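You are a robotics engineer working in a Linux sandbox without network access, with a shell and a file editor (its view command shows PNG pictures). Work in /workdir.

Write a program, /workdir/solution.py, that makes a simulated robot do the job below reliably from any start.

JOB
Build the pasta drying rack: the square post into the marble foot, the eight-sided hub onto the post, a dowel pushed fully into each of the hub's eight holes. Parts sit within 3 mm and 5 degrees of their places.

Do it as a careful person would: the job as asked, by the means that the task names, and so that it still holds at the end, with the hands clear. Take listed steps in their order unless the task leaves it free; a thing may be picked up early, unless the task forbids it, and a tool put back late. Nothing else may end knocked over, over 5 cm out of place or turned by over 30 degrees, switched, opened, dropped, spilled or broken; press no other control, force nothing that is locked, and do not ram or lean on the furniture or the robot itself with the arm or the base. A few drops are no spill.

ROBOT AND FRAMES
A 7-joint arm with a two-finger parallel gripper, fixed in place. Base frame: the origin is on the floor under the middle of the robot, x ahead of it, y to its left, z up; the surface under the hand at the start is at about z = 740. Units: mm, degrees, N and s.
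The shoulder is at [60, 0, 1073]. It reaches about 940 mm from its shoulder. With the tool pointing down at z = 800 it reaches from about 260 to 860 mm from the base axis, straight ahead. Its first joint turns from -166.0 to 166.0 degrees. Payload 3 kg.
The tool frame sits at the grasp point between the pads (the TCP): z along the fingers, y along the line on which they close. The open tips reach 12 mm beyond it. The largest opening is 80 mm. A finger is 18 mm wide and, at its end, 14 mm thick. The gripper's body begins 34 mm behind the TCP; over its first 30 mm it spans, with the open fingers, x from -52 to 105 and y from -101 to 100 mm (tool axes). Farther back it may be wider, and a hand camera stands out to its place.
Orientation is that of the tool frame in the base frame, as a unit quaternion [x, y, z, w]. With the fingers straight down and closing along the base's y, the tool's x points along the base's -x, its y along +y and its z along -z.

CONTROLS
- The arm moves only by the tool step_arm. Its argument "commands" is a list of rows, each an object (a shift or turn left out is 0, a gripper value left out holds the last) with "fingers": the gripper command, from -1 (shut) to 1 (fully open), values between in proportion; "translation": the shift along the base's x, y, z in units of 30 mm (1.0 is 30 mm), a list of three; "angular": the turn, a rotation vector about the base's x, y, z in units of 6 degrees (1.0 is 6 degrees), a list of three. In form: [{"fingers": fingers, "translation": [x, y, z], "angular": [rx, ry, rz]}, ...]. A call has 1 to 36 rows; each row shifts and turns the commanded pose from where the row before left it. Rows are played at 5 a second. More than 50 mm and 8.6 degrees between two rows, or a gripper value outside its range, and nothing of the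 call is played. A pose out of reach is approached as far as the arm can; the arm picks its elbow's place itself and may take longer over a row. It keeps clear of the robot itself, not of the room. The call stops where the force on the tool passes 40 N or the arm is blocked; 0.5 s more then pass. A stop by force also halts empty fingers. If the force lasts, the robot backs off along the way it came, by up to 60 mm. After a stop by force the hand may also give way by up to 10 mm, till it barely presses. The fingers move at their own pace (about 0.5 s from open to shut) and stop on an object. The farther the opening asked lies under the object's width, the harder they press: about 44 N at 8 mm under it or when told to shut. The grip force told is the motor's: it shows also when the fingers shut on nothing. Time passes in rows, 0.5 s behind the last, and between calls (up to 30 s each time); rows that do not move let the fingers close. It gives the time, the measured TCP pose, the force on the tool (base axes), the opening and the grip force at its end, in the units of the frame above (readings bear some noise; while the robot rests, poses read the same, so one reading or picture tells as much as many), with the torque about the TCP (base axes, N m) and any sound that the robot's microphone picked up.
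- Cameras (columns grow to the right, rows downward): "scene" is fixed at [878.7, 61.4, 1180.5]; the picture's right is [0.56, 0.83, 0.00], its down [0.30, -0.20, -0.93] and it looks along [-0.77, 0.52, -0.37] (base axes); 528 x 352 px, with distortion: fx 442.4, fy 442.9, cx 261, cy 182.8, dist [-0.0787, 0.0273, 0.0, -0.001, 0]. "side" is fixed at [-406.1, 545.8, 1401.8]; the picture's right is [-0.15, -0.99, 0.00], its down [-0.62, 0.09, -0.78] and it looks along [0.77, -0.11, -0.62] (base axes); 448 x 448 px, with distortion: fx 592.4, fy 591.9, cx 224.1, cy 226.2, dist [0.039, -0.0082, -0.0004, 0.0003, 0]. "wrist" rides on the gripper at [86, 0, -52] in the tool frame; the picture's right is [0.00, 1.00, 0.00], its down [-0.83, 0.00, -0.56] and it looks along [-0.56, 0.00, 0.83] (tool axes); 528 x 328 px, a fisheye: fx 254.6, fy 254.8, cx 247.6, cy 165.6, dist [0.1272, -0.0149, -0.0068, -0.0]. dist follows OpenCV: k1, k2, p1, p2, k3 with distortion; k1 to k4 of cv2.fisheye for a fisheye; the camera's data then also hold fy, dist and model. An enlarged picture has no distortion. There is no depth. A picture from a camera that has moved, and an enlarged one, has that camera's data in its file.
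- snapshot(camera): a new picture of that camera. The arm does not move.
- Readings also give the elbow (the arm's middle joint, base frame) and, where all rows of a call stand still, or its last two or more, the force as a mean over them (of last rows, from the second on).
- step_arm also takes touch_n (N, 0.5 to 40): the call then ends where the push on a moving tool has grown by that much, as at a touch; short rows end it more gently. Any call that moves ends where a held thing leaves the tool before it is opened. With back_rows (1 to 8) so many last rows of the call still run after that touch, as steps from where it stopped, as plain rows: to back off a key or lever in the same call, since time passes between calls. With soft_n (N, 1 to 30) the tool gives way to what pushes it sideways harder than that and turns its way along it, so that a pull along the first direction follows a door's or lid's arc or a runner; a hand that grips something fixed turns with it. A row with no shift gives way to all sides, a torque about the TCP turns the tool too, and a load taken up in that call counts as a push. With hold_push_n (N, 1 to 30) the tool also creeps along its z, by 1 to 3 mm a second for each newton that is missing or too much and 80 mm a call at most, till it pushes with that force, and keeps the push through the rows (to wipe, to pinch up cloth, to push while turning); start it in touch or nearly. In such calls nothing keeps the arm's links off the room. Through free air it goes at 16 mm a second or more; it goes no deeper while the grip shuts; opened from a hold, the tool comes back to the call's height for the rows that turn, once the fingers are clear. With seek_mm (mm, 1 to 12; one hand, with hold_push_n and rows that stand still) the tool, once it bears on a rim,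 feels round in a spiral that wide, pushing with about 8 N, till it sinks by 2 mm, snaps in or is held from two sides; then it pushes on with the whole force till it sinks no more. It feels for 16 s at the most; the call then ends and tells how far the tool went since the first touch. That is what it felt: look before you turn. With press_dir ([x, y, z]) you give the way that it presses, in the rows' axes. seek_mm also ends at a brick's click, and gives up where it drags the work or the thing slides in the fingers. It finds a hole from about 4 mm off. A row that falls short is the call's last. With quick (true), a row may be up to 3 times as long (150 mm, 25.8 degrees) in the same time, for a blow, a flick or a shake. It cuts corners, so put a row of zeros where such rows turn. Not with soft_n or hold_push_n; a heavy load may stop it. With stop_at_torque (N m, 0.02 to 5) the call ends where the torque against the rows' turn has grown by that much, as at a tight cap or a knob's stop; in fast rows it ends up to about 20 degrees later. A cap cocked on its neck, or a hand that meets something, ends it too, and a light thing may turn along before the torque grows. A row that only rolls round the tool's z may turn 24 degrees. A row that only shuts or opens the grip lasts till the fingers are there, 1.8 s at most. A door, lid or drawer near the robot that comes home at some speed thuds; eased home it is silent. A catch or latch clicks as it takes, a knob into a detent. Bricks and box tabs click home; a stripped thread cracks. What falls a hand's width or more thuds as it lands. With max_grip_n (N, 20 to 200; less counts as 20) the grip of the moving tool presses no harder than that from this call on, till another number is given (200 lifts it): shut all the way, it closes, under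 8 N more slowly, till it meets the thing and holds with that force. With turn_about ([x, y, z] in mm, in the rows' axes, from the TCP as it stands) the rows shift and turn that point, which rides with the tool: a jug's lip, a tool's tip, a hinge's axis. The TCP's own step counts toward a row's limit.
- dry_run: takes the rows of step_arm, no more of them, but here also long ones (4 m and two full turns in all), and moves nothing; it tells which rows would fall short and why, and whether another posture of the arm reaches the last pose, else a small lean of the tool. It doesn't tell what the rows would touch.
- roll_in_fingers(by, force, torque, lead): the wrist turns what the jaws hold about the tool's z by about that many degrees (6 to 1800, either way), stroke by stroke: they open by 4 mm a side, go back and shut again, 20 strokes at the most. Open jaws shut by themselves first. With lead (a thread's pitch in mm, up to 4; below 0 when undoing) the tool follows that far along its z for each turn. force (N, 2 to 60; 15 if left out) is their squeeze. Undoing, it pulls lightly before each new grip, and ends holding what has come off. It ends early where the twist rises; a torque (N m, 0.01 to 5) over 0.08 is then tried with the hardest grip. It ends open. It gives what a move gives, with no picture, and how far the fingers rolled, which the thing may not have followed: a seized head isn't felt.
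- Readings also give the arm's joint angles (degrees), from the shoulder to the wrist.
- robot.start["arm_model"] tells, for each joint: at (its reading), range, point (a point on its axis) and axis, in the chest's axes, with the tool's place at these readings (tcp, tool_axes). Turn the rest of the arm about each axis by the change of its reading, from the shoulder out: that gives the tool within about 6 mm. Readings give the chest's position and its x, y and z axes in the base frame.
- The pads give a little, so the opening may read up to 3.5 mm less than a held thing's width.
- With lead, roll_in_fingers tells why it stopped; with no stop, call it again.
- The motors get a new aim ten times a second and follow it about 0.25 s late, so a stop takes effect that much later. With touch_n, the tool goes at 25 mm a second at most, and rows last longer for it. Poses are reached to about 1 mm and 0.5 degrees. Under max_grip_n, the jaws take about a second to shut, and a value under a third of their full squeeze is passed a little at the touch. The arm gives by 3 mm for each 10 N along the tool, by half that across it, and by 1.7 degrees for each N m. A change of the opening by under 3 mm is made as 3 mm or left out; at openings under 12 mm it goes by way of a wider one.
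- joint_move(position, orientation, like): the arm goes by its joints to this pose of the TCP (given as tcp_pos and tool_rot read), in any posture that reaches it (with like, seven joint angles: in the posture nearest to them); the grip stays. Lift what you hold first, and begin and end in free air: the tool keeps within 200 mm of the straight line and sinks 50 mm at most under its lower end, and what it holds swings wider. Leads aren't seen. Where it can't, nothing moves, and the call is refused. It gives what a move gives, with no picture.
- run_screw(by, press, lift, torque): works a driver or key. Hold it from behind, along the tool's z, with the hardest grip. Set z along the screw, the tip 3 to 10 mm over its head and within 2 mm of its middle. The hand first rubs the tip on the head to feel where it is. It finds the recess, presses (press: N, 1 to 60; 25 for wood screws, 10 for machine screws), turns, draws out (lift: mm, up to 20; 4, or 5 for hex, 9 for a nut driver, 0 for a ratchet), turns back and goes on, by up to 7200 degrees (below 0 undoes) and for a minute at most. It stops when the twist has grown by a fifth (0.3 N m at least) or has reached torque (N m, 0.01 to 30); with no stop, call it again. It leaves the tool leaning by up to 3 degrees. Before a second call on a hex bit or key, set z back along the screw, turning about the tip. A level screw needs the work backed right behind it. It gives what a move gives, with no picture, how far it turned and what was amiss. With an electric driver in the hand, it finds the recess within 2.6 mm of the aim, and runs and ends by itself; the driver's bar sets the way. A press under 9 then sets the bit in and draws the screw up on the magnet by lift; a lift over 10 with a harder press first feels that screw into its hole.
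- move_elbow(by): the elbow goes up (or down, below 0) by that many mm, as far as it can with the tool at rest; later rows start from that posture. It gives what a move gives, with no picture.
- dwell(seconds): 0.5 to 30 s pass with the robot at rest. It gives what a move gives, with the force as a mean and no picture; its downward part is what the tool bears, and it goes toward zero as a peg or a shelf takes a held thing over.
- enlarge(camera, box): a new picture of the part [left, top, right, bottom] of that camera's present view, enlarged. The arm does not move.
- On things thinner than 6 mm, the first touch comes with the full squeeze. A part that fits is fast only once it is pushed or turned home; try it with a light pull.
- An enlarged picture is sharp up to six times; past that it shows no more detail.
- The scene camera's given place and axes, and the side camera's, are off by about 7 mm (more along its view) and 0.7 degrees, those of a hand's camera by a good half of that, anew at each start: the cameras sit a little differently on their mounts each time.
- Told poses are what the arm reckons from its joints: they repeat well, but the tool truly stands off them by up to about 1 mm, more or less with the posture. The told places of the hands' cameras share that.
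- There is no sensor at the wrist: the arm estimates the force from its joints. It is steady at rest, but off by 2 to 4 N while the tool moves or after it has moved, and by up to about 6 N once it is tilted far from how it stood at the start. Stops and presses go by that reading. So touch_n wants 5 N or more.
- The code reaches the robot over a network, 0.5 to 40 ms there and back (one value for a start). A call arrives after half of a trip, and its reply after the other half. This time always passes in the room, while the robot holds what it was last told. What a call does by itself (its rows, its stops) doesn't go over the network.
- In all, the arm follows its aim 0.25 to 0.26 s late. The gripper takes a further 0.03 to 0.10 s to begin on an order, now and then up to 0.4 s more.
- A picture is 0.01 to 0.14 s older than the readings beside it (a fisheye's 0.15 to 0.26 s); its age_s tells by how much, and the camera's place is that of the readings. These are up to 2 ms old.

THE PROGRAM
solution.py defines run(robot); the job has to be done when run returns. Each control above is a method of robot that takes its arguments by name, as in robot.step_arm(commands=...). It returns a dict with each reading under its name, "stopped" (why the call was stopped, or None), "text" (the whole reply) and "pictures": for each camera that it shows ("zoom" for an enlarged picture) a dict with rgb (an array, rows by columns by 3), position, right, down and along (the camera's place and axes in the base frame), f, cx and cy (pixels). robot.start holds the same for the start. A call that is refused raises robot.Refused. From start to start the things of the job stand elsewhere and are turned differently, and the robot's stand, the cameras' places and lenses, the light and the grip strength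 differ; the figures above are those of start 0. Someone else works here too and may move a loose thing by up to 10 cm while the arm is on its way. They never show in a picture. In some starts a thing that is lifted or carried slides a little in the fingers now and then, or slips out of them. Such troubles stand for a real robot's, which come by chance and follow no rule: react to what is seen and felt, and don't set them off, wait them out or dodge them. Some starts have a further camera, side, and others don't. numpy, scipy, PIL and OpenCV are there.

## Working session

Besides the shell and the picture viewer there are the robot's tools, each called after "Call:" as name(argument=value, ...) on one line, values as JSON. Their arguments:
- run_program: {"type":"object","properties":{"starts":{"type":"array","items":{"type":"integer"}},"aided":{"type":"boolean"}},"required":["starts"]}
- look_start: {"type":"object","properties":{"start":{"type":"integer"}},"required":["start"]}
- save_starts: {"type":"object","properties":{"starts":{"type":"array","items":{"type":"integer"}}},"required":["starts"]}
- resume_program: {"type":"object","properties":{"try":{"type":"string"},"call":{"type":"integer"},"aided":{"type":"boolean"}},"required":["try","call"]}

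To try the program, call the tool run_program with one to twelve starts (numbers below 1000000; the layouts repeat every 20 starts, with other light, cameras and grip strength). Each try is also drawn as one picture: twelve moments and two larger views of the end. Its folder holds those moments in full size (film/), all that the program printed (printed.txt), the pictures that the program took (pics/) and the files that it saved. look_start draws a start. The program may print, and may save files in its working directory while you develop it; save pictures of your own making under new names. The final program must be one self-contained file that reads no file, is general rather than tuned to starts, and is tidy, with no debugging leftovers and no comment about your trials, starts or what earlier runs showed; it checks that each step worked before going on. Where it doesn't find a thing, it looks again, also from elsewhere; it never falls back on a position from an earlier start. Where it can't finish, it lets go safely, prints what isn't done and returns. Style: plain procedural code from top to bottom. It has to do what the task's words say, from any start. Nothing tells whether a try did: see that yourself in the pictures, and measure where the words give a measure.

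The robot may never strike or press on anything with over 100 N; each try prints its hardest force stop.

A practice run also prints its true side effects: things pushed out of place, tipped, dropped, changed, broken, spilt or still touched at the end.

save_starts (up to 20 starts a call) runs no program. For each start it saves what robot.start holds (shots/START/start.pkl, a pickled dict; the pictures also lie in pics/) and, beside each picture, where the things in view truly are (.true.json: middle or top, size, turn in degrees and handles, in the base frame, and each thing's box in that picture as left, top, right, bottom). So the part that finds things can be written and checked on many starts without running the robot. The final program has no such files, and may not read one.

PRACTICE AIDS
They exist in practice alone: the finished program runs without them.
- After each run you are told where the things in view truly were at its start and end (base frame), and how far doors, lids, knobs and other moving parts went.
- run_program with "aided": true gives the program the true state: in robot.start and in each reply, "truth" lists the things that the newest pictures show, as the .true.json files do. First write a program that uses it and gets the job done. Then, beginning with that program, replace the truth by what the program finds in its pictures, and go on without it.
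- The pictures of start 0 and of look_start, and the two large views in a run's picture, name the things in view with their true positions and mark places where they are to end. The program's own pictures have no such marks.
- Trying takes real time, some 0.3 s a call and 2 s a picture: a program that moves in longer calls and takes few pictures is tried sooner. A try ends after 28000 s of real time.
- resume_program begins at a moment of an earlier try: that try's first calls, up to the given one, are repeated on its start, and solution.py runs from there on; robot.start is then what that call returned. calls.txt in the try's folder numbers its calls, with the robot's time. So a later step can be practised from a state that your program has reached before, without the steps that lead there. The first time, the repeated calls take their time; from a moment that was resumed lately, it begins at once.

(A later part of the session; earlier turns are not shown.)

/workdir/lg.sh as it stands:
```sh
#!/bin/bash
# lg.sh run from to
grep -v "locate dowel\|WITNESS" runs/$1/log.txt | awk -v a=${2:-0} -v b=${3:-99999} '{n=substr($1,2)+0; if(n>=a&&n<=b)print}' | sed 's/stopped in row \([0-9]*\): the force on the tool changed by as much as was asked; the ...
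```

Call:
run_program(starts=[83,84,85,86,87,88,89,90,91,92,77,82], aided=true)

```text
start 83: the program ran to its end; ended at 806 s after 593 calls; force stops 0; side effects: none; picture: runs/037_start83/film.png
truly, at the start (base frame, mm): marble foot middle [260.0, 627.0, 767.0], turned -54.0 degrees; square post middle [423.0, 700.0, 752.0], turned -38.0 degrees; eight-sided hub middle [214.0, 458.0, 779.0], turned 139.0 degrees; dowel middle [314.0, 346.0, 758.0], turned 48.0 degrees; dowel middle [337.0, 372.0, 758.0], turned 48.0 degrees; dowel middle [360.0, 397.0, 758.0], turned 48.0 degrees; dowel middle [383.0, 422.0, 758.0], turned 48.0 degrees; dowel middle [406.0, 447.0, 758.0], turned 48.0 degrees; dowel middle [429.0, 472.0, 758.0], turned 48.0 degrees; dowel middle [452.0, 497.0, 758.0], turned 48.0 degrees; dowel middle [475.0, 522.0, 758.0], turned 48.0 degrees; brown mailer right front ear middle [20.0, 684.0, 741.0], turned to -0.0 degrees (shut 90.0, open 0.0); brown mailer right inner wall middle [131.0, 695.0, 741.0], turned to 0.0 degrees (shut 90.0, open 0.0); brown mailer right wall top middle [109.0, 717.0, 741.0], turned to 0.0 degrees (shut 90.0, open 0.0); brown mailer right outer wall middle [86.0, 740.0, 741.0], turned to -0.0 degrees (shut 90.0, open 0.0); brown mailer front wall middle [-66.0, 768.0, 741.0], turned to 0.0 degrees (shut 90.0, open 0.0)
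truly, at the end (base frame, mm): marble foot middle [260.0, 627.0, 767.0], turned -54.0 degrees; square post middle [260.0, 627.0, 866.0], turned 36.0 degrees; eight-sided hub middle [260.0, 627.0, 997.0], turned 126.0 degrees; dowel middle [201.0, 706.0, 996.0], turned 17.0 degrees; dowel middle [317.0, 547.0, 995.0], turned -158.0 degrees; dowel middle [244.0, 530.0, 995.0], turned 4.0 degrees; dowel middle [357.0, 612.0, 995.0], turned 97.0 degrees; dowel middle [339.0, 685.0, 996.0], turned 131.0 degrees; dowel middle [180.0, 569.0, 995.0], turned -38.0 degrees; dowel middle [275.0, 724.0, 995.0], turned -172.0 degrees; dowel middle [163.0, 642.0, 995.0], turned -85.0 degrees; dowel rest middle [393.0, 433.0, 749.0], turned -42.0 degrees
truly, parts that move: brown mailer right front ear turns from 90 (shut) to 0 (open) degrees: -0 at the start, -0 to -0 on the way, -0 at the end; brown mailer right inner wall turns from 90 (shut) to 0 (open) degrees: 0 at the start, 0 to 0 on the way, 0 at the end; brown mailer right wall top turns from 90 (shut) to 0 (open) degrees: 0 at the start, 0 to 0 on the way, 0 at the end; brown mailer right outer wall turns from 90 (shut) to 0 (open) degrees: -0 at the start, -0 to -0 on the way, -0 at the end; brown mailer front wall turns from 90 (shut) to 0 (open) degrees: 0 at the start, 0 to 0 on the way, 0 at the end; brown mailer right back ear turns from 90 (shut) to 0 (open) degrees: 0 at the start, 0 to 0 on the way, 0 at the end; brown mailer right lid wing turns from 90 (shut) to 0 (open) degrees: 0 at the start, 0 to 0 on the way, 0 at the end
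Trouble: the hub isn't where it was.
The rack is built.

start 84: the program ran to its end; ended at 751 s after 513 calls; force stops 0; side effects: none; picture: runs/037_start84/film.png
truly, at the start (base frame, mm): marble foot middle [303.0, 599.0, 767.0], turned -31.0 degrees; square post middle [501.0, 587.0, 752.0], turned -40.0 degrees; eight-sided hub middle [252.0, 417.0, 779.0], turned -48.0 degrees; dowel middle [370.0, 290.0, 758.0], turned 45.0 degrees; dowel middle [394.0, 315.0, 758.0], turned 45.0 degrees; dowel middle [418.0, 339.0, 758.0], turned 45.0 degrees; dowel middle [442.0, 363.0, 758.0], turned 45.0 degrees; dowel middle [466.0, 387.0, 758.0], turned 45.0 degrees; dowel middle [490.0, 411.0, 758.0], turned 45.0 degrees; dowel middle [514.0, 435.0, 758.0], turned 45.0 degrees; dowel middle [538.0, 459.0, 758.0], turned 45.0 degrees; whey pan middle [580.0, 255.0, 751.0], turned 45.0 degrees; dowel rest middle [455.0, 375.0, 749.0], turned -45.0 degrees; curd mould middle [650.0, 113.0, 773.0], turned 45.0 degrees; follower disc middle [735.0, 198.0, 754.0], turned 45.0 degrees
truly, at the end (base frame, mm): marble foot middle [303.0, 599.0, 767.0], turned -30.0 degrees; square post middle [304.0, 599.0, 866.0], turned 150.0 degrees; eight-sided hub middle [304.0, 599.0, 997.0], turned -30.0 degrees; dowel middle [328.0, 504.0, 995.0], turned 31.0 degrees; dowel middle [388.0, 550.0, 995.0], turned 75.0 degrees; dowel middle [254.0, 515.0, 995.0], turned -18.0 degrees; dowel middle [398.0, 624.0, 995.0], turned 119.0 degrees; dowel middle [353.0, 684.0, 995.0], turned 164.0 degrees; dowel middle [208.0, 575.0, 995.0], turned -62.0 degrees; dowel middle [279.0, 694.0, 995.0], turned -149.0 degrees; dowel middle [219.0, 650.0,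 996.0], turned -100.0 degrees; dowel rest middle [454.0, 374.0, 749.0], turned -45.0 degrees
truly, parts that move: brown mailer right inner wall turns from 90 (shut) to 0 (open) degrees: 0 at the start, 0 to 0 on the way, 0 at the end; brown mailer right wall top turns from 90 (shut) to 0 (open) degrees: 0 at the start, 0 to 0 on the way, 0 at the end; brown mailer right outer wall turns from 90 (shut) to 0 (open) degrees: -0 at the start, -0 to -0 on the way, -0 at the end; brown mailer right front ear turns from 90 (shut) to 0 (open) degrees: -0 at the start, -0 to -0 on the way, -0 at the end; brown mailer right back ear turns from 90 (shut) to 0 (open) degrees: 0 at the start, 0 to 0 on the way, 0 at the end; brown mailer right lid wing turns from 90 (shut) to 0 (open) degrees: 0 at the start, 0 to 0 on the way, 0 at the end
The rack is built.

start 85: the program ran to its end; ended at 760 s after 516 calls; force stops 0; side effects: none; picture: runs/037_start85/film.png
truly, at the start (base frame, mm): marble foot middle [269.0, 629.0, 767.0], turned -46.0 degrees; square post middle [411.0, 722.0, 752.0], turned -43.0 degrees; eight-sided hub middle [247.0, 443.0, 779.0], turned 138.0 degrees; dowel middle [371.0, 336.0, 758.0], turned 49.0 degrees; dowel middle [394.0, 362.0, 758.0], turned 49.0 degrees; dowel middle [416.0, 388.0, 758.0], turned 49.0 degrees; dowel middle [438.0, 414.0, 758.0], turned 49.0 degrees; dowel middle [460.0, 439.0, 758.0], turned 49.0 degrees; dowel middle [482.0, 465.0, 758.0], turned 49.0 degrees; dowel middle [504.0, 491.0, 758.0], turned 49.0 degrees; dowel middle [527.0, 517.0, 758.0], turned 49.0 degrees; brown mailer right front ear middle [20.0, 684.0, 741.0], turned to -0.0 degrees (shut 90.0, open 0.0); brown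 mailer right inner wall middle [132.0, 695.0, 741.0], turned to 0.0 degrees (shut 90.0, open 0.0); brown mailer right wall top middle [109.0, 717.0, 741.0], turned to 0.0 degrees (shut 90.0, open 0.0); brown mailer right outer wall middle [86.0, 740.0, 741.0], turned to -0.0 degrees (shut 90.0, open 0.0); brown mailer front wall middle [-66.0, 768.0, 741.0], turned to 0.0 degrees (shut 90.0, open 0.0)
truly, at the end (base frame, mm): marble foot middle [269.0, 630.0, 767.0], turned -46.0 degrees; square post middle [269.0, 630.0, 866.0], turned 44.0 degrees; eight-sided hub middle [269.0, 630.0, 997.0], turned 134.0 degrees; dowel middle [336.0, 559.0, 995.0], turned 60.0 degrees; dowel middle [266.0, 532.0, 995.0], turned 15.0 degrees; dowel middle [367.0, 627.0, 995.0], turned 103.0 degrees; dowel middle [198.0, 562.0, 995.0], turned -31.0 degrees; dowel middle [340.0, 698.0, 996.0], turned 140.0 degrees; dowel middle [271.0, 728.0, 995.0], turned -165.0 degrees; dowel middle [171.0, 633.0, 995.0], turned -77.0 degrees; dowel middle [202.0, 702.0, 996.0], turned -120.0 degrees; dowel rest middle [448.0, 426.0, 749.0], turned -40.0 degrees
truly, parts that move: brown mailer right front ear turns from 90 (shut) to 0 (open) degrees: -0 at the start, -0 to -0 on the way, -0 at the end; brown mailer right inner wall turns from 90 (shut) to 0 (open) degrees: 0 at the start, 0 to 0 on the way, 0 at the end; brown mailer right wall top turns from 90 (shut) to 0 (open) degrees: 0 at the start, 0 to 0 on the way, 0 at the end; brown mailer right outer wall turns from 90 (shut) to 0 (open) degrees: -0 at the start, -0 to -0 on the way, -0 at the end; brown mailer front wall turns from 90 (shut) to 0 (open) degrees: 0 at the start, 0 to 0 on the way, 0 at the end; brown mailer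 right back ear turns from 90 (shut) to 0 (open) degrees: 0 at the start, 0 to 0 on the way, 0 at the end; brown mailer right lid wing turns from 90 (shut) to 0 (open) degrees: 0 at the start, 0 to 0 on the way, 0 at the end
The rack is built.

start 86: the program ran to its end; ended at 846 s after 604 calls; force stops 0; side effects: none; picture: runs/037_start86/film.png
truly, at the start (base frame, mm): marble foot middle [370.0, 541.0, 767.0], turned -50.0 degrees; square post middle [541.0, 615.0, 752.0], turned -50.0 degrees; eight-sided hub middle [217.0, 461.0, 779.0], turned -98.0 degrees; dowel middle [394.0, 262.0, 758.0], turned 47.0 degrees; dowel middle [417.0, 287.0, 758.0], turned 47.0 degrees; dowel middle [440.0, 311.0, 758.0], turned 47.0 degrees; dowel middle [463.0, 336.0, 758.0], turned 47.0 degrees; dowel middle [486.0, 361.0, 758.0], turned 47.0 degrees; dowel middle [509.0, 386.0, 758.0], turned 47.0 degrees; dowel middle [533.0, 411.0, 758.0], turned 47.0 degrees; dowel middle [556.0, 436.0, 758.0], turned 47.0 degrees; brown mailer right front ear middle [91.0, 613.0, 741.0], turned to -0.0 degrees (shut 90.0, open 0.0); brown mailer front wall middle [5.0, 698.0, 741.0], turned to 0.0 degrees (shut 90.0, open 0.0); brown mailer right outer wall middle [157.0, 670.0, 741.0], turned to -0.0 degrees (shut 90.0, open 0.0); brown mailer right wall top middle [180.0, 647.0, 741.0], turned to 0.0 degrees (shut 90.0, open 0.0); brown mailer right inner wall middle [202.0, 624.0, 741.0], turned to 0.0 degrees (shut 90.0, open 0.0)
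truly, at the end (base frame, mm): marble foot middle [370.0, 541.0, 767.0], turned -50.0 degrees; square post middle [370.0, 541.0, 866.0], turned 130.0 degrees; eight-sided hub middle [370.0, 541.0, 997.0], turned -140.0 degrees; dowel middle [360.0, 444.0, 996.0], turned 143.0 degrees; dowel middle [432.0, 466.0, 995.0], turned 54.0 degrees; dowel middle [467.0, 532.0, 995.0], turned 101.0 degrees; dowel middle [294.0, 479.0, 995.0], turned -35.0 degrees; dowel middle [445.0, 604.0, 995.0], turned 145.0 degrees; dowel middle [379.0, 639.0, 996.0], turned -26.0 degrees; dowel middle [272.0, 551.0, 995.0], turned -80.0 degrees; dowel middle [307.0, 617.0, 995.0], turned -123.0 degrees; dowel rest middle [472.0, 346.0, 749.0], turned -43.0 degrees
truly, parts that move: brown mailer right front ear turns from 90 (shut) to 0 (open) degrees: -0 at the start, -0 to -0 on the way, -0 at the end; brown mailer front wall turns from 90 (shut) to 0 (open) degrees: 0 at the start, 0 to 0 on the way, 0 at the end; brown mailer right outer wall turns from 90 (shut) to 0 (open) degrees: -0 at the start, -0 to -0 on the way, -0 at the end; brown mailer right wall top turns from 90 (shut) to 0 (open) degrees: 0 at the start, 0 to 0 on the way, 0 at the end; brown mailer right inner wall turns from 90 (shut) to 0 (open) degrees: 0 at the start, 0 to 0 on the way, 0 at the end; brown mailer right back ear turns from 90 (shut) to 0 (open) degrees: 0 at the start, 0 to 0 on the way, 0 at the end; brown mailer right lid wing turns from 90 (shut) to 0 (open) degrees: 0 at the start, 0 to 0 on the way, 0 at the end
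The rack is built.

start 87: the program ran to its end; ended at 887 s after 632 calls; force stops 0; side effects: none; picture: runs/037_start87/film.png
truly, at the start (base frame, mm): marble foot middle [318.0, 624.0, 767.0], turned -51.0 degrees; square post middle [479.0, 656.0, 752.0], turned -47.0 degrees; eight-sided hub middle [207.0, 510.0, 779.0], turned -52.0 degrees; dowel middle [312.0, 362.0, 758.0], turned 37.0 degrees; dowel middle [339.0, 382.0, 758.0], turned 37.0 degrees; dowel middle [366.0, 403.0, 758.0], turned 37.0 degrees; dowel middle [394.0, 423.0, 758.0], turned 37.0 degrees; dowel middle [421.0, 444.0, 758.0], turned 37.0 degrees; dowel middle [448.0, 464.0, 758.0], turned 37.0 degrees; dowel middle [475.0, 485.0, 758.0], turned 37.0 degrees; dowel middle [502.0, 505.0, 758.0], turned 37.0 degrees; brown mailer right front ear middle [20.0, 684.0, 741.0], turned to -0.0 degrees (shut 90.0, open 0.0); brown mailer right inner wall middle [131.0, 695.0, 741.0], turned to 0.0 degrees (shut 90.0, open 0.0)
truly, at the end (base frame, mm): marble foot middle [318.0, 624.0, 767.0], turned -51.0 degrees; square post middle [318.0, 624.0, 866.0], turned 39.0 degrees; eight-sided hub middle [318.0, 624.0, 997.0], turned -51.0 degrees; dowel middle [308.0, 526.0, 996.0], turned 17.0 degrees; dowel middle [381.0, 547.0, 995.0], turned 57.0 degrees; dowel middle [416.0, 614.0, 996.0], turned 103.0 degrees; dowel middle [242.0, 563.0, 995.0], turned -41.0 degrees; dowel middle [395.0, 686.0, 995.0], turned 133.0 degrees; dowel middle [221.0, 635.0, 995.0], turned -81.0 degrees; dowel middle [329.0, 722.0, 996.0], turned 180.0 degrees; dowel middle [257.0, 700.0, 995.0], turned -125.0 degrees; dowel rest middle [408.0, 434.0, 749.0], turned -53.0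 degrees
truly, parts that move: brown mailer right front ear turns from 90 (shut) to 0 (open) degrees: -0 at the start, -0 to -0 on the way, -0 at the end; brown mailer right inner wall turns from 90 (shut) to 0 (open) degrees: 0 at the start, 0 to 0 on the way, 0 at the end; brown mailer right wall top turns from 90 (shut) to 0 (open) degrees: 0 at the start, 0 to 0 on the way, 0 at the end; brown mailer right outer wall turns from 90 (shut) to 0 (open) degrees: -0 at the start, -0 to -0 on the way, -0 at the end; brown mailer right back ear turns from 90 (shut) to 0 (open) degrees: 0 at the start, 0 to 0 on the way, 0 at the end; brown mailer right lid wing turns from 90 (shut) to 0 (open) degrees: 0 at the start, 0 to 0 on the way, 0 at the end
Trouble: the post slipped out of the fingers.
Trouble: the dowel slipped out of the fingers.
The rack is built.

start 88: the program ran to its end; ended at 325 s after 265 calls; force stops 0; side effects: none; picture: runs/037_start88/film.png
truly, at the start (base frame, mm): marble foot middle [324.0, 492.0, 767.0], turned -38.0 degrees; square post middle [474.0, 523.0, 752.0], turned -38.0 degrees; eight-sided hub middle [152.0, 403.0, 779.0], turned 20.0 degrees; dowel middle [350.0, 213.0, 758.0], turned 43.0 degrees; dowel middle [375.0, 236.0, 758.0], turned 43.0 degrees; dowel middle [399.0, 259.0, 758.0], turned 43.0 degrees; dowel middle [424.0, 283.0, 758.0], turned 43.0 degrees; dowel middle [449.0, 306.0, 758.0], turned 43.0 degrees; dowel middle [474.0, 329.0, 758.0], turned 43.0 degrees; dowel middle [498.0, 353.0, 758.0], turned 43.0 degrees; dowel middle [523.0, 376.0, 758.0], turned 43.0 degrees; brown mailer right front ear middle [20.0, 542.0, 741.0], turned to -0.0 degrees (shut 90.0, open 0.0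); brown mailer right inner wall middle [132.0, 554.0, 741.0], turned to 0.0 degrees (shut 90.0, open 0.0); brown mailer right wall top middle [109.0, 576.0, 741.0], turned to 0.0 degrees (shut 90.0, open 0.0); brown mailer right outer wall middle [86.0, 599.0, 741.0], turned to -0.0 degrees (shut 90.0, open 0.0); brown mailer front wall middle [-66.0, 627.0, 741.0], turned to 0.0 degrees (shut 90.0, open 0.0)
truly, at the end (base frame, mm): marble foot middle [324.0, 492.0, 767.0], turned -38.0 degrees; square post middle [324.0, 492.0, 866.0], turned 142.0 degrees; eight-sided hub middle [190.0, 421.0, 779.0], turned 19.0 degrees; dowel middle [350.0, 213.0, 758.0], turned 43.0 degrees; dowel middle [375.0, 236.0, 758.0], turned 43.0 degrees; dowel middle [399.0, 259.0, 758.0], turned 43.0 degrees; dowel middle [424.0, 283.0, 758.0], turned 43.0 degrees; dowel middle [449.0, 306.0, 758.0], turned 43.0 degrees; dowel middle [474.0, 329.0, 758.0], turned 43.0 degrees; dowel middle [498.0, 353.0, 758.0], turned 43.0 degrees; dowel middle [523.0, 376.0, 758.0], turned 43.0 degrees; brown mailer right front ear middle [20.0, 542.0, 741.0], turned to -0.0 degrees (shut 90.0, open 0.0); brown mailer right inner wall middle [132.0, 554.0, 741.0], turned to 0.0 degrees (shut 90.0, open 0.0); brown mailer right wall top middle [109.0, 576.0, 741.0], turned to 0.0 degrees (shut 90.0, open 0.0)
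truly, parts that move: brown mailer right front ear turns from 90 (shut) to 0 (open) degrees: -0 at the start, -0 to -0 on the way, -0 at the end; brown mailer right inner wall turns from 90 (shut) to 0 (open) degrees: 0 at the start, 0 to 0 on the way, 0 at the end; brown mailer right wall top turns from 90 (shut) to 0 (open) degrees: 0 at the start, 0 to 0 on the way, 0 at the end; brown mailer right outer wall turns from 90 (shut) to 0 (open) degrees: -0 at the start, -0 to -0 on the way, -0 at the end; brown mailer front wall turns from 90 (shut) to 0 (open) degrees: 0 at the start, 0 to 0 on the way, 0 at the end; brown mailer right back ear turns from 90 (shut) to 0 (open) degrees: 0 at the start, 0 to 0 on the way, 0 at the end; brown mailer right lid wing turns from 90 (shut) to 0 (open) degrees: 0 at the start, 0 to 0 on the way, 0 at the end
Trouble: the hub slipped out of the fingers.
Trouble: the hub is nowhere to be seen.
Trouble: the hub is nowhere to be seen.
Trouble: the hub is nowhere to be seen.
Trouble: the hub is nowhere to be seen.
Trouble: the hub is nowhere to be seen.
Not done: the hub isn't on the post; no dowel in 8 of the holes; what is built couldn't be checked at the end.

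start 89: the program ran to its end; ended at 864 s after 652 calls; force stops 0; side effects: none; picture: runs/037_start89/film.png
truly, at the start (base frame, mm): marble foot middle [380.0, 639.0, 767.0], turned -45.0 degrees; square post middle [531.0, 705.0, 752.0], turned -42.0 degrees; eight-sided hub middle [215.0, 576.0, 779.0], turned -58.0 degrees; dowel middle [389.0, 377.0, 758.0], turned 49.0 degrees; dowel middle [411.0, 402.0, 758.0], turned 49.0 degrees; dowel middle [434.0, 428.0, 758.0], turned 49.0 degrees; dowel middle [456.0, 453.0, 758.0], turned 49.0 degrees; dowel middle [478.0, 479.0, 758.0], turned 49.0 degrees; dowel middle [501.0, 504.0, 758.0], turned 49.0 degrees; dowel middle [523.0, 530.0, 758.0], turned 49.0 degrees; dowel middle [546.0, 555.0, 758.0], turned 49.0 degrees; whey pan middle [615.0, 290.0, 751.0], turned 45.0 degrees; dowel rest middle [468.0, 467.0, 749.0], turned -41.0 degrees; curd mould middle [686.0, 148.0, 773.0], turned 45.0 degrees; follower disc middle [771.0, 233.0, 754.0], turned 45.0 degrees
truly, at the end (base frame, mm): marble foot middle [379.0, 639.0, 767.0], turned -44.0 degrees; square post middle [379.0, 639.0, 866.0], turned 46.0 degrees; eight-sided hub middle [379.0, 639.0, 997.0], turned -44.0 degrees; dowel middle [381.0, 541.0, 996.0], turned 87.0 degrees; dowel middle [450.0, 570.0, 995.0], turned 60.0 degrees; dowel middle [311.0, 569.0, 995.0], turned -28.0 degrees; dowel middle [478.0, 640.0, 996.0], turned 96.0 degrees; dowel middle [448.0, 709.0, 995.0], turned 139.0 degrees; dowel middle [378.0, 737.0, 995.0], turned -13.0 degrees; dowel middle [281.0, 640.0, 995.0], turned -77.0 degrees; dowel middle [311.0, 709.0, 995.0], turned 32.0 degrees; dowel rest middle [467.0, 466.0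, 749.0], turned -41.0 degrees
truly, parts that move: brown mailer right inner wall turns from 90 (shut) to 0 (open) degrees: 0 at the start, 0 to 0 on the way, 0 at the end; brown mailer right wall top turns from 90 (shut) to 0 (open) degrees: 0 at the start, 0 to 0 on the way, 0 at the end; brown mailer right outer wall turns from 90 (shut) to 0 (open) degrees: -0 at the start, -0 to -0 on the way, -0 at the end; brown mailer right back ear turns from 90 (shut) to 0 (open) degrees: 0 at the start, 0 to 0 on the way, 0 at the end; brown mailer right front ear turns from 90 (shut) to 0 (open) degrees: -0 at the start, -0 to -0 on the way, -0 at the end; brown mailer right lid wing turns from 90 (shut) to 0 (open) degrees: 0 at the start, 0 to 0 on the way, 0 at the end
The rack is built.

start 90: the program ran to its end; ended at 738 s after 511 calls; force stops 0; side effects: none; picture: runs/037_start90/film.png
truly, at the start (base frame, mm): marble foot middle [309.0, 564.0, 767.0], turned -47.0 degrees; square post middle [427.0, 646.0, 752.0], turned -49.0 degrees; eight-sided hub middle [196.0, 451.0, 779.0], turned 118.0 degrees; dowel middle [304.0, 306.0, 758.0], turned 40.0 degrees; dowel middle [330.0, 327.0, 758.0], turned 40.0 degrees; dowel middle [356.0, 349.0, 758.0], turned 40.0 degrees; dowel middle [382.0, 371.0, 758.0], turned 40.0 degrees; dowel middle [408.0, 393.0, 758.0], turned 40.0 degrees; dowel middle [434.0, 415.0, 758.0], turned 40.0 degrees; dowel middle [460.0, 436.0, 758.0], turned 40.0 degrees; dowel middle [486.0, 458.0, 758.0], turned 40.0 degrees; brown mailer right front ear middle [20.0, 613.0, 741.0], turned to -0.0 degrees (shut 90.0, open 0.0); brown mailer right inner wall middle [132.0, 624.0, 741.0], turned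 to 0.0 degrees (shut 90.0, open 0.0); brown mailer right wall top middle [109.0, 647.0, 741.0], turned to 0.0 degrees (shut 90.0, open 0.0); brown mailer right outer wall middle [86.0, 670.0, 741.0], turned to -0.0 degrees (shut 90.0, open 0.0); brown mailer front wall middle [-66.0, 698.0, 741.0], turned to 0.0 degrees (shut 90.0, open 0.0)
truly, at the end (base frame, mm): marble foot middle [309.0, 564.0, 767.0], turned -47.0 degrees; square post middle [309.0, 564.0, 866.0], turned 133.0 degrees; eight-sided hub middle [309.0, 564.0, 997.0], turned 133.0 degrees; dowel middle [305.0, 466.0, 995.0], turned 13.0 degrees; dowel middle [376.0, 493.0, 995.0], turned 57.0 degrees; dowel middle [237.0, 498.0, 995.0], turned -32.0 degrees; dowel middle [407.0, 561.0, 995.0], turned 103.0 degrees; dowel middle [381.0, 632.0, 995.0], turned 148.0 degrees; dowel middle [211.0, 568.0, 995.0], turned -78.0 degrees; dowel middle [312.0, 662.0, 995.0], turned -167.0 degrees; dowel middle [242.0, 636.0, 996.0], turned -119.0 degrees; dowel rest middle [395.0, 382.0, 749.0], turned -50.0 degrees
truly, parts that move: brown mailer right front ear turns from 90 (shut) to 0 (open) degrees: -0 at the start, -0 to -0 on the way, -0 at the end; brown mailer right inner wall turns from 90 (shut) to 0 (open) degrees: 0 at the start, 0 to 0 on the way, 0 at the end; brown mailer right wall top turns from 90 (shut) to 0 (open) degrees: 0 at the start, 0 to 0 on the way, 0 at the end; brown mailer right outer wall turns from 90 (shut) to 0 (open) degrees: -0 at the start, -0 to -0 on the way, -0 at the end; brown mailer front wall turns from 90 (shut) to 0 (open) degrees: 0 at the start, 0 to 0 on the way, 0 at the end; brown mailer right back ear turns from 90 (shut) to 0 (open) degrees: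 0 at the start, 0 to 0 on the way, 0 at the end; brown mailer right lid wing turns from 90 (shut) to 0 (open) degrees: 0 at the start, 0 to 0 on the way, 0 at the end
The rack is built.

start 91: the program ran to its end; ended at 777 s after 551 calls; force stops 0; side effects: none; picture: runs/037_start91/film.png
truly, at the start (base frame, mm): marble foot middle [186.0, 573.0, 767.0], turned -40.0 degrees; square post middle [350.0, 670.0, 752.0], turned -44.0 degrees; eight-sided hub middle [98.0, 441.0, 779.0], turned 61.0 degrees; dowel middle [263.0, 304.0, 758.0], turned 48.0 degrees; dowel middle [286.0, 329.0, 758.0], turned 48.0 degrees; dowel middle [309.0, 354.0, 758.0], turned 48.0 degrees; dowel middle [331.0, 379.0, 758.0], turned 48.0 degrees; dowel middle [354.0, 404.0, 758.0], turned 48.0 degrees; dowel middle [377.0, 430.0, 758.0], turned 48.0 degrees; dowel middle [400.0, 455.0, 758.0], turned 48.0 degrees; dowel middle [423.0, 480.0, 758.0], turned 48.0 degrees; dowel rest middle [343.0, 393.0, 749.0], turned -42.0 degrees; brown mailer right inner wall middle [26.0, 660.0, 741.0], turned to 0.0 degrees (shut 90.0, open 0.0); brown mailer right wall top middle [3.0, 682.0, 741.0], turned to 0.0 degrees (shut 90.0, open 0.0); brown mailer right front ear middle [-86.0, 648.0, 741.0], turned to -0.0 degrees (shut 90.0, open 0.0); brown mailer right outer wall middle [-20.0, 705.0, 741.0], turned to -0.0 degrees (shut 90.0, open 0.0)
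truly, at the end (base frame, mm): marble foot middle [186.0, 574.0, 767.0], turned -39.0 degrees; square post middle [186.0, 574.0, 866.0], turned 141.0 degrees; eight-sided hub middle [186.0, 574.0, 997.0], turned 51.0 degrees; dowel middle [197.0, 477.0, 996.0], turned 12.0 degrees; dowel middle [262.0, 512.0, 995.0], turned 66.0 degrees; dowel middle [284.0, 584.0, 995.0], turned 108.0 degrees; dowel middle [124.0, 498.0, 995.0], turned -24.0 degrees; dowel middle [248.0, 650.0, 995.0], turned 156.0 degrees; dowel middle [89.0, 564.0, 995.0], turned -69.0 degrees; dowel middle [176.0, 672.0, 995.0], turned -159.0 degrees; dowel middle [110.0, 636.0, 995.0], turned -116.0 degrees; dowel rest middle [343.0, 392.0, 749.0], turned -42.0 degrees
truly, parts that move: brown mailer right inner wall turns from 90 (shut) to 0 (open) degrees: 0 at the start, 0 to 0 on the way, 0 at the end; brown mailer right wall top turns from 90 (shut) to 0 (open) degrees: 0 at the start, 0 to 0 on the way, 0 at the end; brown mailer right front ear turns from 90 (shut) to 0 (open) degrees: -0 at the start, -0 to -0 on the way, -0 at the end; brown mailer right outer wall turns from 90 (shut) to 0 (open) degrees: -0 at the start, -0 to -0 on the way, -0 at the end; brown mailer right back ear turns from 90 (shut) to 0 (open) degrees: 0 at the start, 0 to 0 on the way, 0 at the end; brown mailer right lid wing turns from 90 (shut) to 0 (open) degrees: 0 at the start, 0 to 0 on the way, 0 at the end
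The rack is built.

start 92: the program ran to its end; ended at 789 s after 560 calls; force stops 0; side effects: none; picture: runs/037_start92/film.png
truly, at the start (base frame, mm): marble foot middle [261.0, 665.0, 767.0], turned -153.0 degrees; square post middle [373.0, 750.0, 752.0], turned -36.0 degrees; eight-sided hub middle [179.0, 508.0, 779.0], turned 120.0 degrees; dowel middle [278.0, 393.0, 758.0], turned 37.0 degrees; dowel middle [305.0, 413.0, 758.0], turned 37.0 degrees; dowel middle [332.0, 433.0, 758.0], turned 37.0 degrees; dowel middle [360.0, 454.0, 758.0], turned 37.0 degrees; dowel middle [387.0, 474.0, 758.0], turned 37.0 degrees; dowel middle [414.0, 494.0, 758.0], turned 37.0 degrees; dowel middle [442.0, 514.0, 758.0], turned 37.0 degrees; dowel middle [469.0, 535.0, 758.0], turned 37.0 degrees; whey pan middle [509.0, 325.0, 751.0], turned 45.0 degrees; dowel rest middle [374.0, 464.0, 749.0], turned -53.0 degrees; curd mould middle [580.0, 184.0, 773.0], turned 45.0 degrees; follower disc middle [665.0, 269.0, 754.0], turned 45.0 degrees
truly, at the end (base frame, mm): marble foot middle [261.0, 666.0, 767.0], turned -153.0 degrees; square post middle [261.0, 665.0, 866.0], turned 27.0 degrees; eight-sided hub middle [261.0, 666.0, 997.0], turned 117.0 degrees; dowel middle [306.0, 579.0, 996.0], turned 47.0 degrees; dowel middle [231.0, 572.0, 995.0], turned -1.0 degrees; dowel middle [354.0, 636.0, 995.0], turned 86.0 degrees; dowel middle [348.0, 711.0, 996.0], turned 123.0 degrees; dowel middle [173.0, 621.0, 995.0], turned -46.0 degrees; dowel middle [290.0, 759.0, 995.0], turned 175.0 degrees; dowel middle [167.0, 695.0, 995.0], turned -92.0 degrees; dowel middle [215.0, 752.0, 996.0], turned 9.0 degrees; dowel rest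 middle [374.0, 464.0, 749.0], turned -53.0 degrees
truly, parts that move: brown mailer right inner wall turns from 90 (shut) to 0 (open) degrees: 0 at the start, 0 to 0 on the way, 0 at the end; brown mailer right wall top turns from 90 (shut) to 0 (open) degrees: 0 at the start, 0 to 0 on the way, 0 at the end; brown mailer right outer wall turns from 90 (shut) to 0 (open) degrees: -0 at the start, -0 to -0 on the way, -0 at the end; brown mailer right back ear turns from 90 (shut) to 0 (open) degrees: 0 at the start, 0 to 0 on the way, 0 at the end; brown mailer right front ear turns from 90 (shut) to 0 (open) degrees: -0 at the start, -0 to -0 on the way, -0 at the end; brown mailer right lid wing turns from 90 (shut) to 0 (open) degrees: 0 at the start, 0 to 0 on the way, 0 at the end
The rack is built.

start 77: the program ran to its end; ended at 837 s after 615 calls; force stops 0; side effects: none; picture: runs/037_start77/film.png
truly, at the start (base frame, mm): marble foot middle [320.0, 555.0, 767.0], turned -51.0 degrees; square post middle [491.0, 653.0, 752.0], turned -53.0 degrees; eight-sided hub middle [163.0, 501.0, 779.0], turned 135.0 degrees; dowel middle [388.0, 329.0, 758.0], turned 42.0 degrees; dowel middle [413.0, 352.0, 758.0], turned 42.0 degrees; dowel middle [438.0, 374.0, 758.0], turned 42.0 degrees; dowel middle [464.0, 397.0, 758.0], turned 42.0 degrees; dowel middle [489.0, 420.0, 758.0], turned 42.0 degrees; dowel middle [514.0, 443.0, 758.0], turned 42.0 degrees; dowel middle [540.0, 465.0, 758.0], turned 42.0 degrees; dowel middle [565.0, 488.0, 758.0], turned 42.0 degrees; brown mailer right front ear middle [55.0, 648.0, 741.0], turned to -0.0 degrees (shut 90.0, open 0.0); brown mailer right inner wall middle [167.0,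 660.0, 741.0], turned to 0.0 degrees (shut 90.0, open 0.0); brown mailer right wall top middle [144.0, 682.0, 741.0], turned to 0.0 degrees (shut 90.0, open 0.0); brown mailer right outer wall middle [121.0, 705.0, 741.0], turned to -0.0 degrees (shut 90.0, open 0.0); brown mailer front wall middle [-31.0, 733.0, 741.0], turned to 0.0 degrees (shut 90.0, open 0.0)
truly, at the end (base frame, mm): marble foot middle [363.0, 595.0, 767.0], turned -51.0 degrees; square post middle [363.0, 595.0, 866.0], turned 129.0 degrees; eight-sided hub middle [363.0, 595.0, 997.0], turned 129.0 degrees; dowel middle [353.0, 497.0, 996.0], turned 13.0 degrees; dowel middle [425.0, 519.0, 995.0], turned 54.0 degrees; dowel middle [461.0, 585.0, 995.0], turned 100.0 degrees; dowel middle [287.0, 534.0, 995.0], turned -36.0 degrees; dowel middle [439.0, 658.0, 995.0], turned 134.0 degrees; dowel middle [374.0, 693.0, 996.0], turned -28.0 degrees; dowel middle [266.0, 606.0, 995.0], turned -79.0 degrees; dowel middle [302.0, 671.0, 995.0], turned -125.0 degrees; dowel rest middle [475.0, 407.0, 749.0], turned -48.0 degrees
truly, parts that move: brown mailer right front ear turns from 90 (shut) to 0 (open) degrees: -0 at the start, -0 to -0 on the way, -0 at the end; brown mailer right inner wall turns from 90 (shut) to 0 (open) degrees: 0 at the start, 0 to 0 on the way, 0 at the end; brown mailer right wall top turns from 90 (shut) to 0 (open) degrees: 0 at the start, 0 to 0 on the way, 0 at the end; brown mailer right outer wall turns from 90 (shut) to 0 (open) degrees: -0 at the start, -0 to -0 on the way, -0 at the end; brown mailer front wall turns from 90 (shut) to 0 (open) degrees: 0 at the start, 0 to 0 on the way, 0 at the end; brown mailer right back ear turns from 90 (shut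) to 0 (open) degrees: 0 at the start, 0 to 0 on the way, 0 at the end; brown mailer right lid wing turns from 90 (shut) to 0 (open) degrees: 0 at the start, 0 to 0 on the way, 0 at the end
Trouble: the foot isn't where it was.
Trouble: the dowel slipped out of the fingers.
The rack is built.

start 82: the program ran to its end; ended at 891 s after 628 calls; force stops 0; side effects: none; picture: runs/037_start82/film.png
truly, at the start (base frame, mm): marble foot middle [277.0, 652.0, 767.0], turned 37.0 degrees; square post middle [382.0, 741.0, 752.0], turned -46.0 degrees; eight-sided hub middle [103.0, 591.0, 779.0], turned 20.0 degrees; dowel middle [286.0, 365.0, 758.0], turned 45.0 degrees; dowel middle [311.0, 389.0, 758.0], turned 45.0 degrees; dowel middle [335.0, 413.0, 758.0], turned 45.0 degrees; dowel middle [359.0, 437.0, 758.0], turned 45.0 degrees; dowel middle [383.0, 461.0, 758.0], turned 45.0 degrees; dowel middle [407.0, 485.0, 758.0], turned 45.0 degrees; dowel middle [431.0, 509.0, 758.0], turned 45.0 degrees; dowel middle [455.0, 533.0, 758.0], turned 45.0 degrees; dowel rest middle [371.0, 450.0, 749.0], turned -45.0 degrees
truly, at the end (base frame, mm): marble foot middle [278.0, 652.0, 767.0], turned 37.0 degrees; square post middle [277.0, 652.0, 866.0], turned 128.0 degrees; eight-sided hub middle [278.0, 652.0, 997.0], turned 38.0 degrees; dowel middle [265.0, 555.0, 995.0], turned 6.0 degrees; dowel middle [338.0, 575.0, 995.0], turned 50.0 degrees; dowel middle [375.0, 640.0, 995.0], turned 99.0 degrees; dowel middle [200.0, 593.0, 995.0], turned -38.0 degrees; dowel middle [355.0, 713.0, 995.0], turned 132.0 degrees; dowel middle [290.0, 750.0, 996.0], turned -168.0 degrees; dowel middle [180.0, 665.0, 995.0], turned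 -85.0 degrees; dowel middle [218.0, 730.0, 996.0], turned 0.0 degrees; dowel rest middle [371.0, 449.0, 749.0], turned -45.0 degrees
truly, parts that move: brown mailer right inner wall turns from 90 (shut) to 0 (open) degrees: 0 at the start, 0 to 0 on the way, 0 at the end; brown mailer right wall top turns from 90 (shut) to 0 (open) degrees: 0 at the start, 0 to 0 on the way, 0 at the end; brown mailer right outer wall turns from 90 (shut) to 0 (open) degrees: -0 at the start, -0 to -0 on the way, -0 at the end; brown mailer right back ear turns from 90 (shut) to 0 (open) degrees: 0 at the start, 0 to 0 on the way, 0 at the end; brown mailer right front ear turns from 90 (shut) to 0 (open) degrees: -0 at the start, -0 to -0 on the way, -0 at the end; brown mailer right lid wing turns from 90 (shut) to 0 (open) degrees: 0 at the start, 0 to 0 on the way, 0 at the end
The rack is built.
```

```bash
cd /workdir; for r in runs/037_*; do echo "== $r"; grep -E "holes \{.*7|GAUGED|TRUEDEPTH end|== push_home|TROUBLE" $r/log.txt | cut -c1-150 | grep -v "holes {}" ; done; W=200 ./lg.sh 037_start88 85 150 | grep -v jump
```

```text
== runs/037_start77
[86 92s] !! TROUBLE the foot isn't where it was ['<module>', 'run', 'run', 'build', 'stand_post', 'look_at_socket', 'measure'] q 0.25 d046
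[307 449s] !! TROUBLE the dowel slipped out of the fingers ['build', 'pick_dowel', 'rise', 'move', 'glide', 'note'] q 0.95 d080 d081
[591 811s]   holes {2: 24.5, 3: 22.1, 1: 21.7, 0: 21.5, 4: 22.7, 7: 21.5, 6: 21.9, 5: 22.2}
[611 835s]   GAUGED {0: 21.6, 1: 21.8, 2: 21.9, 3: 21.9, 4: 22.0, 5: 20.7, 6: 21.7, 7: 21.9}
[612 835s]   TRUEDEPTH end {0: 21.4, 1: 21.5, 2: 22.6, 3: 22.5, 4: 22.6, 5: 21.6, 6: 22.0, 7: 21.6}
== runs/037_start82
[544 800s]   holes {2: 15.1, 3: 23.4, 1: 22.4, 0: 21.9, 4: 23.7, 7: 21.6, 6: 21.7, 5: 23.3}
[564 824s]   GAUGED {0: 21.9, 1: 21.7, 2: 14.3, 3: 22.0, 4: 22.1, 5: 22.0, 6: 22.1, 7: 21.8}
[565 824s]   TRUEDEPTH end {0: 21.9, 1: 21.4, 2: 13.7, 3: 21.2, 4: 21.5, 5: 22.2, 6: 23.1, 7: 22.4}
[565 824s] == push_home 2 cpu 29
[606 866s]   holes {2: 24.0, 3: 23.5, 1: 22.8, 0: 22.1, 4: 23.3, 7: 21.7, 6: 21.4, 5: 23.1}
[626 889s]   GAUGED {0: 21.3, 1: 21.6, 2: 22.1, 3: 22.2, 4: 22.0, 5: 21.9, 6: 22.0, 7: 22.3}
[627 889s]   TRUEDEPTH end {0: 21.9, 1: 21.4, 2: 21.7, 3: 21.2, 4: 22.3, 5: 22.2, 6: 22.5, 7: 22.4}
== runs/037_start83
[91 137s] !! TROUBLE the hub isn't where it was ['<module>', 'run', 'run', 'build', 'pick_hub', 'measure'] q 0.18 d033
[571 781s]   holes {2: 21.6, 3: 24.1, 1: 21.6, 4: 22.7, 0: 21.9, 7: 24.3, 5: 21.2, 6: 21.8}
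[591 804s]   GAUGED {0: 22.2, 1: 21.7, 2: 21.6, 3: 21.8, 4: 21.8, 5: 21.9, 6: 22.5, 7: 24.4}
[592 804s]   TRUEDEPTH end {0: 22.1, 1: 21.9, 2: 21.5, 3: 21.9, 4: 21.3, 5: 21.8, 6: 21.9, 7: 21.9}
== runs/037_start84
[491 725s]   holes {2: 23.3, 1: 22.3, 3: 22.6, 0: 21.7, 7: 21.6, 4: 21.6, 6: 21.6, 5: 21.6}
[511 748s]   GAUGED {0: 22.0, 1: 22.0, 2: 23.1, 3: 21.9, 4: 21.6, 5: 21.7, 6: 21.9, 7: 21.8}
[512 748s]   TRUEDEPTH end {0: 22.0, 1: 21.9, 2: 21.0, 3: 21.1, 4: 22.3, 5: 22.1, 6: 22.9, 7: 22.8}
== runs/037_start85
[494 735s]   holes {2: 22.8, 3: 21.4, 1: 21.3, 0: 21.6, 4: 22.3, 7: 21.5, 5: 21.7, 6: 21.5}
[514 758s]   GAUGED {0: 21.8, 1: 21.9, 2: 21.8, 3: 22.1, 4: 22.0, 5: 21.7, 6: 21.9, 7: 21.2}
[515 758s]   TRUEDEPTH end {0: 21.8, 1: 22.1, 2: 21.7, 3: 22.1, 4: 21.8, 5: 22.1, 6: 22.5, 7: 22.1}
== runs/037_start86
[521 762s]   holes {2: 17.4, 3: 22.1, 1: 20.8, 0: 22.2, 4: 21.6, 7: 21.6, 6: 18.6, 5: 21.6}
[541 784s]   GAUGED {0: 22.2, 1: 22.0, 2: 22.1, 3: 21.5, 4: 21.6, 5: 21.7, 6: 19.0, 7: 21.4}
[542 784s]   TRUEDEPTH end {0: 22.2, 1: 21.7, 2: 21.4, 3: 21.6, 4: 22.0, 5: 22.6, 6: 22.8, 7: 22.7}
[542 784s] == push_home 6 cpu 26
[582 822s]   holes {2: 22.0, 3: 22.2, 1: 22.0, 0: 21.8, 4: 21.8, 7: 21.7, 6: 21.6, 5: 21.6}
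[602 844s]   GAUGED {0: 22.0, 1: 22.4, 2: 22.0, 3: 21.9, 4: 21.5, 5: 21.6, 6: 21.0, 7: 21.4}
[603 844s]   TRUEDEPTH end {0: 22.2, 1: 21.7, 2: 21.4, 3: 21.6, 4: 22.0, 5: 22.6, 6: 22.8, 7: 22.7}
== runs/037_start87
[77 87s] !! TROUBLE the post slipped out of the fingers ['run', 'build', 'pick_post', 'move', 'glide', 'note'] q 0.98 d041 d042
[254 363s] !! TROUBLE the dowel slipped out of the fingers ['run', 'build', 'pick_dowel', 'move', 'glide', 'note'] q 0.95 d081 d082
[279 376s]   holes {2: 22.7}
[610 862s]   holes {2: 22.7, 1: 20.8, 3: 19.1, 0: 20.8, 4: 22.3, 7: 21.0, 6: 22.2, 5: 23.0}
[630 885s]   GAUGED {0: 21.9, 1: 21.8, 2: 21.8, 3: 21.1, 4: 21.6, 5: 21.9, 6: 21.5, 7: 21.4}
[631 885s]   TRUEDEPTH end {0: 21.2, 1: 21.5, 2: 22.6, 3: 22.5, 4: 22.6, 5: 21.6, 6: 20.6, 7: 21.6}
== runs/037_start88
[149 197s] !! TROUBLE the hub slipped out of the fingers ['build', 'pick_hub', 'move', 'glide', 'note'] q 0.90 d039
[173 227s] !! TROUBLE the hub is nowhere to be seen ['_run_module_as_main', '_run_code', '<module>', 'run', 'run', 'survey', 'find'] q 0.24 d042
[195 252s] !! TROUBLE the hub is nowhere to be seen ['_run_module_as_main', '_run_code', '<module>', 'run', 'run', 'survey', 'find'] q 0.32 d045
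[218 276s] !! TROUBLE the hub is nowhere to be seen ['_run_module_as_main', '_run_code', '<module>', 'run', 'run', 'survey', 'find'] q 0.21 d049
[242 301s] !! TROUBLE the hub is nowhere to be seen ['_run_module_as_main', '_run_code', '<module>', 'run', 'run', 'survey', 'find'] q 0.26 d054
[265 325s] !! TROUBLE the hub is nowhere to be seen ['_run_module_as_main', '_run_code', '<module>', 'run', 'run', 'survey', 'find'] q 0.28 d058
== runs/037_start89
[553 754s]   holes {2: 23.7, 3: 21.8, 1: 11.7, 0: 19.7, 7: 21.2, 4: 22.2, 6: 21.0, 5: 21.6}
[573 779s]   GAUGED {0: 20.3, 1: 12.4, 2: 21.6, 3: 21.2, 4: 21.8, 5: 21.6, 6: 23.1, 7: 21.8}
[574 779s]   TRUEDEPTH end {0: 19.7, 1: 13.0, 2: 22.5, 3: 22.1, 4: 22.5, 5: 22.1, 6: 21.1, 7: 21.1}
[574 779s] == push_home 1 cpu 31
[592 805s] == push_home 0 cpu 31
[630 838s]   holes {2: 22.6, 3: 21.3, 1: 21.1, 0: 20.8, 7: 21.5, 4: 22.0, 6: 21.6, 5: 21.9}
[650 862s]   GAUGED {0: 21.9, 1: 21.8, 2: 21.4, 3: 21.3, 4: 21.5, 5: 21.6, 6: 21.7, 7: 22.2}
[651 862s]   TRUEDEPTH end {0: 21.8, 1: 22.1, 2: 22.5, 3: 22.1, 4: 22.5, 5: 22.1, 6: 21.1, 7: 21.1}
== runs/037_start90
[488 714s]   holes {2: 22.3, 1: 22.1, 3: 22.4, 0: 21.9, 7: 21.7, 4: 21.9, 6: 21.8, 5: 21.4}
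[508 736s]   GAUGED {0: 21.5, 1: 22.5, 2: 22.0, 3: 21.7, 4: 21.8, 5: 23.0, 6: 21.2, 7: 21.6}
[509 736s]   TRUEDEPTH end {0: 21.1, 1: 22.1, 2: 21.7, 3: 22.0, 4: 22.4, 5: 22.0, 6: 22.5, 7: 22.1}
== runs/037_start91
[528 754s]   holes {2: 23.5, 1: 22.3, 3: 23.0, 0: 21.7, 4: 22.4, 7: 21.1, 6: 21.3, 5: 21.7}
[548 776s]   GAUGED {0: 21.6, 1: 21.7, 2: 23.6, 3: 21.8, 4: 21.8, 5: 21.6, 6: 21.3, 7: 21.1}
[549 776s]   TRUEDEPTH end {0: 22.0, 1: 21.6, 2: 22.0, 3: 22.6, 4: 22.0, 5: 22.5, 6: 22.0, 7: 21.6}
== runs/037_start92
[538 764s]   holes {2: 23.5, 3: 22.2, 1: 22.7, 4: 23.1, 0: 21.9, 7: 21.5, 5: 22.0, 6: 21.4}
[558 787s]   GAUGED {0: 21.9, 1: 21.6, 2: 21.7, 3: 23.4, 4: 21.9, 5: 22.0, 6: 22.0, 7: 22.3}
[559 787s]   TRUEDEPTH end {0: 22.2, 1: 22.7, 2: 22.6, 3: 21.7, 4: 21.3, 5: 21.4, 6: 22.2, 7: 22.4}
[87 110s]   in hand post tip [-149.94   -1.02   11.43] change [ 0.   -0.66  0.41] turn [-0.    0.16  0.26] op 23.7 q -0.95 d031 d032 roll -9 [324.8 493.7 927.5] z[0.005, -0.002, -1.0] x-48.4 TRUE  pos
[92 117s]    STOPPED step_arm {'touch_n': 12} row 5 touch F [-1.0, -2.5, 0.7] tcp [330.8, 488.9, 943.6]
[93 118s]   pressed 7.4 3 [322.8 495.7 913.8] z[0.001, -0.0, -1.0] x-36.6 [-0.3 -3.4  4.9]
[94 119s]   pressed 7.4 3 [322.9 495.2 913.7] z[0.004, 0.006, -1.0] x-35.1 [ 1.2 -4.3  8. ]
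[95 120s]   pressed 7.4 3 [322.4 495.4 913.7] z[0.004, 0.003, -1.0] x-36.3 [ 1.6 -4.5  8. ]
[96 122s]   pressed 7.4 3 [322.1 495.3 913.4] z[-0.0, 0.003, -1.0] x-38.3 [ 1.5 -3.2  8.3]
[97 123s]   pressed 7.4 3 [321.4 495.8 913.6] z[0.004, -0.002, -1.0] x-39.6 [ 0.3 -4.   5.5]
[98 124s]   pressed 7.4 3 [322.3 495.4 913.7] z[-0.003, 0.0, -1.0] x-40.8 [-0.1 -5.   5.2]
[99 125s]   pressed 7.4 3 [321.6 495.3 913.7] z[0.004, 0.002, -1.0] x-42.3 [-0.2 -6.4  8.7]
[100 126s]   pressed 7.4 3 [322.1 495.4 913.7] z[-0.001, 0.001, -1.0] x-44.2 [-0.5 -4.6  4.8]
[101 127s]   pressed 7.4 3 [322.7 495.5 913.6] z[-0.004, 0.002, -1.0] x-45.4 [-2.1 -5.3  7.8]
[102 128s]   pressed 7.4 3 [322.2 496.  913.7] z[0.002, 0.001, -1.0] x-47.1 [-3.2 -4.9  6.9]
[103 129s]   pressed 7.4 3 [322.2 496.  913.7] z[-0.002, 0.003, -1.0] x-48.5 [-2.4 -4.6  5.9]
[106 131s]   in hand post tip [-149.94   -1.4    10.79] change [-0.   -0.38 -0.65] turn [ 0.   -0.25  0.15] op 23.7 q -0.93 d033 d034 roll -9 [324.  495.5 927.4] z[0.016, 0.0, -1.0] x-48.9 TRUE  post 
[111 139s]    STOPPED step_arm {'touch_n': 12} row 5 touch F [0.0, -3.8, -0.7] tcp [334.8, 489.1, 943.5]
[112 140s]   pressed 6.5 3 [325.6 495.5 913.6] z[0.004, 0.002, -1.0] x-36.3 [ 0.3 -5.8  8.6]
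[113 141s]   pressed 6.5 3 [325.8 495.7 913.5] z[0.003, 0.004, -1.0] x-35.1 [ 0.1 -4.6  5.8]
[114 142s]   pressed 6.5 3 [325.9 495.7 913.5] z[0.001, 0.002, -1.0] x-36.3 [-0.6 -3.6  6.2]
[115 143s]   pressed 6.5 3 [325.7 496.1 913.6] z[0.001, 0.002, -1.0] x-38.3 [-1.7 -3.7  5.3]
[116 144s]   pressed 6.5 3 [325.7 496.  913.6] z[-0.0, 0.002, -1.0] x-39.2 [-0.3 -3.1  6.4]
[117 146s]   pressed 6.5 3 [325.2 495.9 913.5] z[0.0, 0.004, -1.0] x-41.1 [-1.9 -2.5  4.2]
[118 147s]   pressed 6.5 3 [325.3 496.3 913.6] z[0.001, 0.002, -1.0] x-42.5 [-2.6 -1.8  5.4]
[119 148s]   pressed 6.5 3 [326.4 495.8 913.5] z[-0.0, 0.002, -1.0] x-44.2 [-3.2 -1.8  5.9]
[120 149s]   pressed 6.5 3 [326.2 494.8 913.4] z[0.008, 0.001, -1.0] x-45.5 [-2.3 -2.8  6.3]
[121 150s]   pressed 6.5 3 [326.6 495.4 913.5] z[0.005, 0.0, -1.0] x-47.2 [-2.1 -4.1  7.3]
[122 151s]   pressed 6.5 3 [326.5 495.5 913.5] z[0.006, 0.003, -1.0] x-48.6 [-1.  -3.5  7.4]
[125 153s]   in hand post tip [-149.94   -0.96   11.86] change [0.   0.45 1.07] turn [-0.    0.41 -0.17] op 23.7 q -0.93 d035 d036 roll -9 [326.  495.6 928.2] z[0.003, 0.009, -1.0] x-48.5 TRUE  post [
[131 169s]   pressed 13.7 20 [322.9 492.2 864.5] z[-0.001, 0.0, -1.0] x-38.1 [-2.58 -5.58 12.32]
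[133 171s]   seat True left 0.8 F [-1.42 -3.1  -0.76]
[136 175s]   locate foot with the post [324.3 492.4 739.2] z[-0.003, -0.001, 1.0] x52.2 moved [-0.3 -1.8  0.8] q 0.88 d037 TRUE  foot [324.0, 492.0, 767.0] yaw -38.0 tilt 0
[136 175s] == pick_hub cpu 10
[143 187s]   locate hub [151.1 403.2 738.9] z[-0.002, 0.004, 1.0] x20.0 moved [-1.   1.5  0.3] q 0.90 d038 TRUE d hub [152.0, 403.0, 779.0] yaw 20.0 tilt 0
[148 195s]   grasped hub miss [0.58 0.21 0.09] [ 0.04 -0.11 -0.22] op 26.0 F [-0.64 -0.89 -1.07] q [  91.   14.   -4.  149.   92.    7. -111.]
[149 197s]    STOPPED step_arm {} stopped in row 7: the held thing left the tool F [0.6, -1.9, -1.0] tcp [151.3, 403.6, 876.1]
[149 197s] !! TROUBLE the hub slipped out of the fingers ['build', 'pick_hub', 'move', 'glide', 'note'] q 0.90 d039
[149 197s] == survey cpu 11
```

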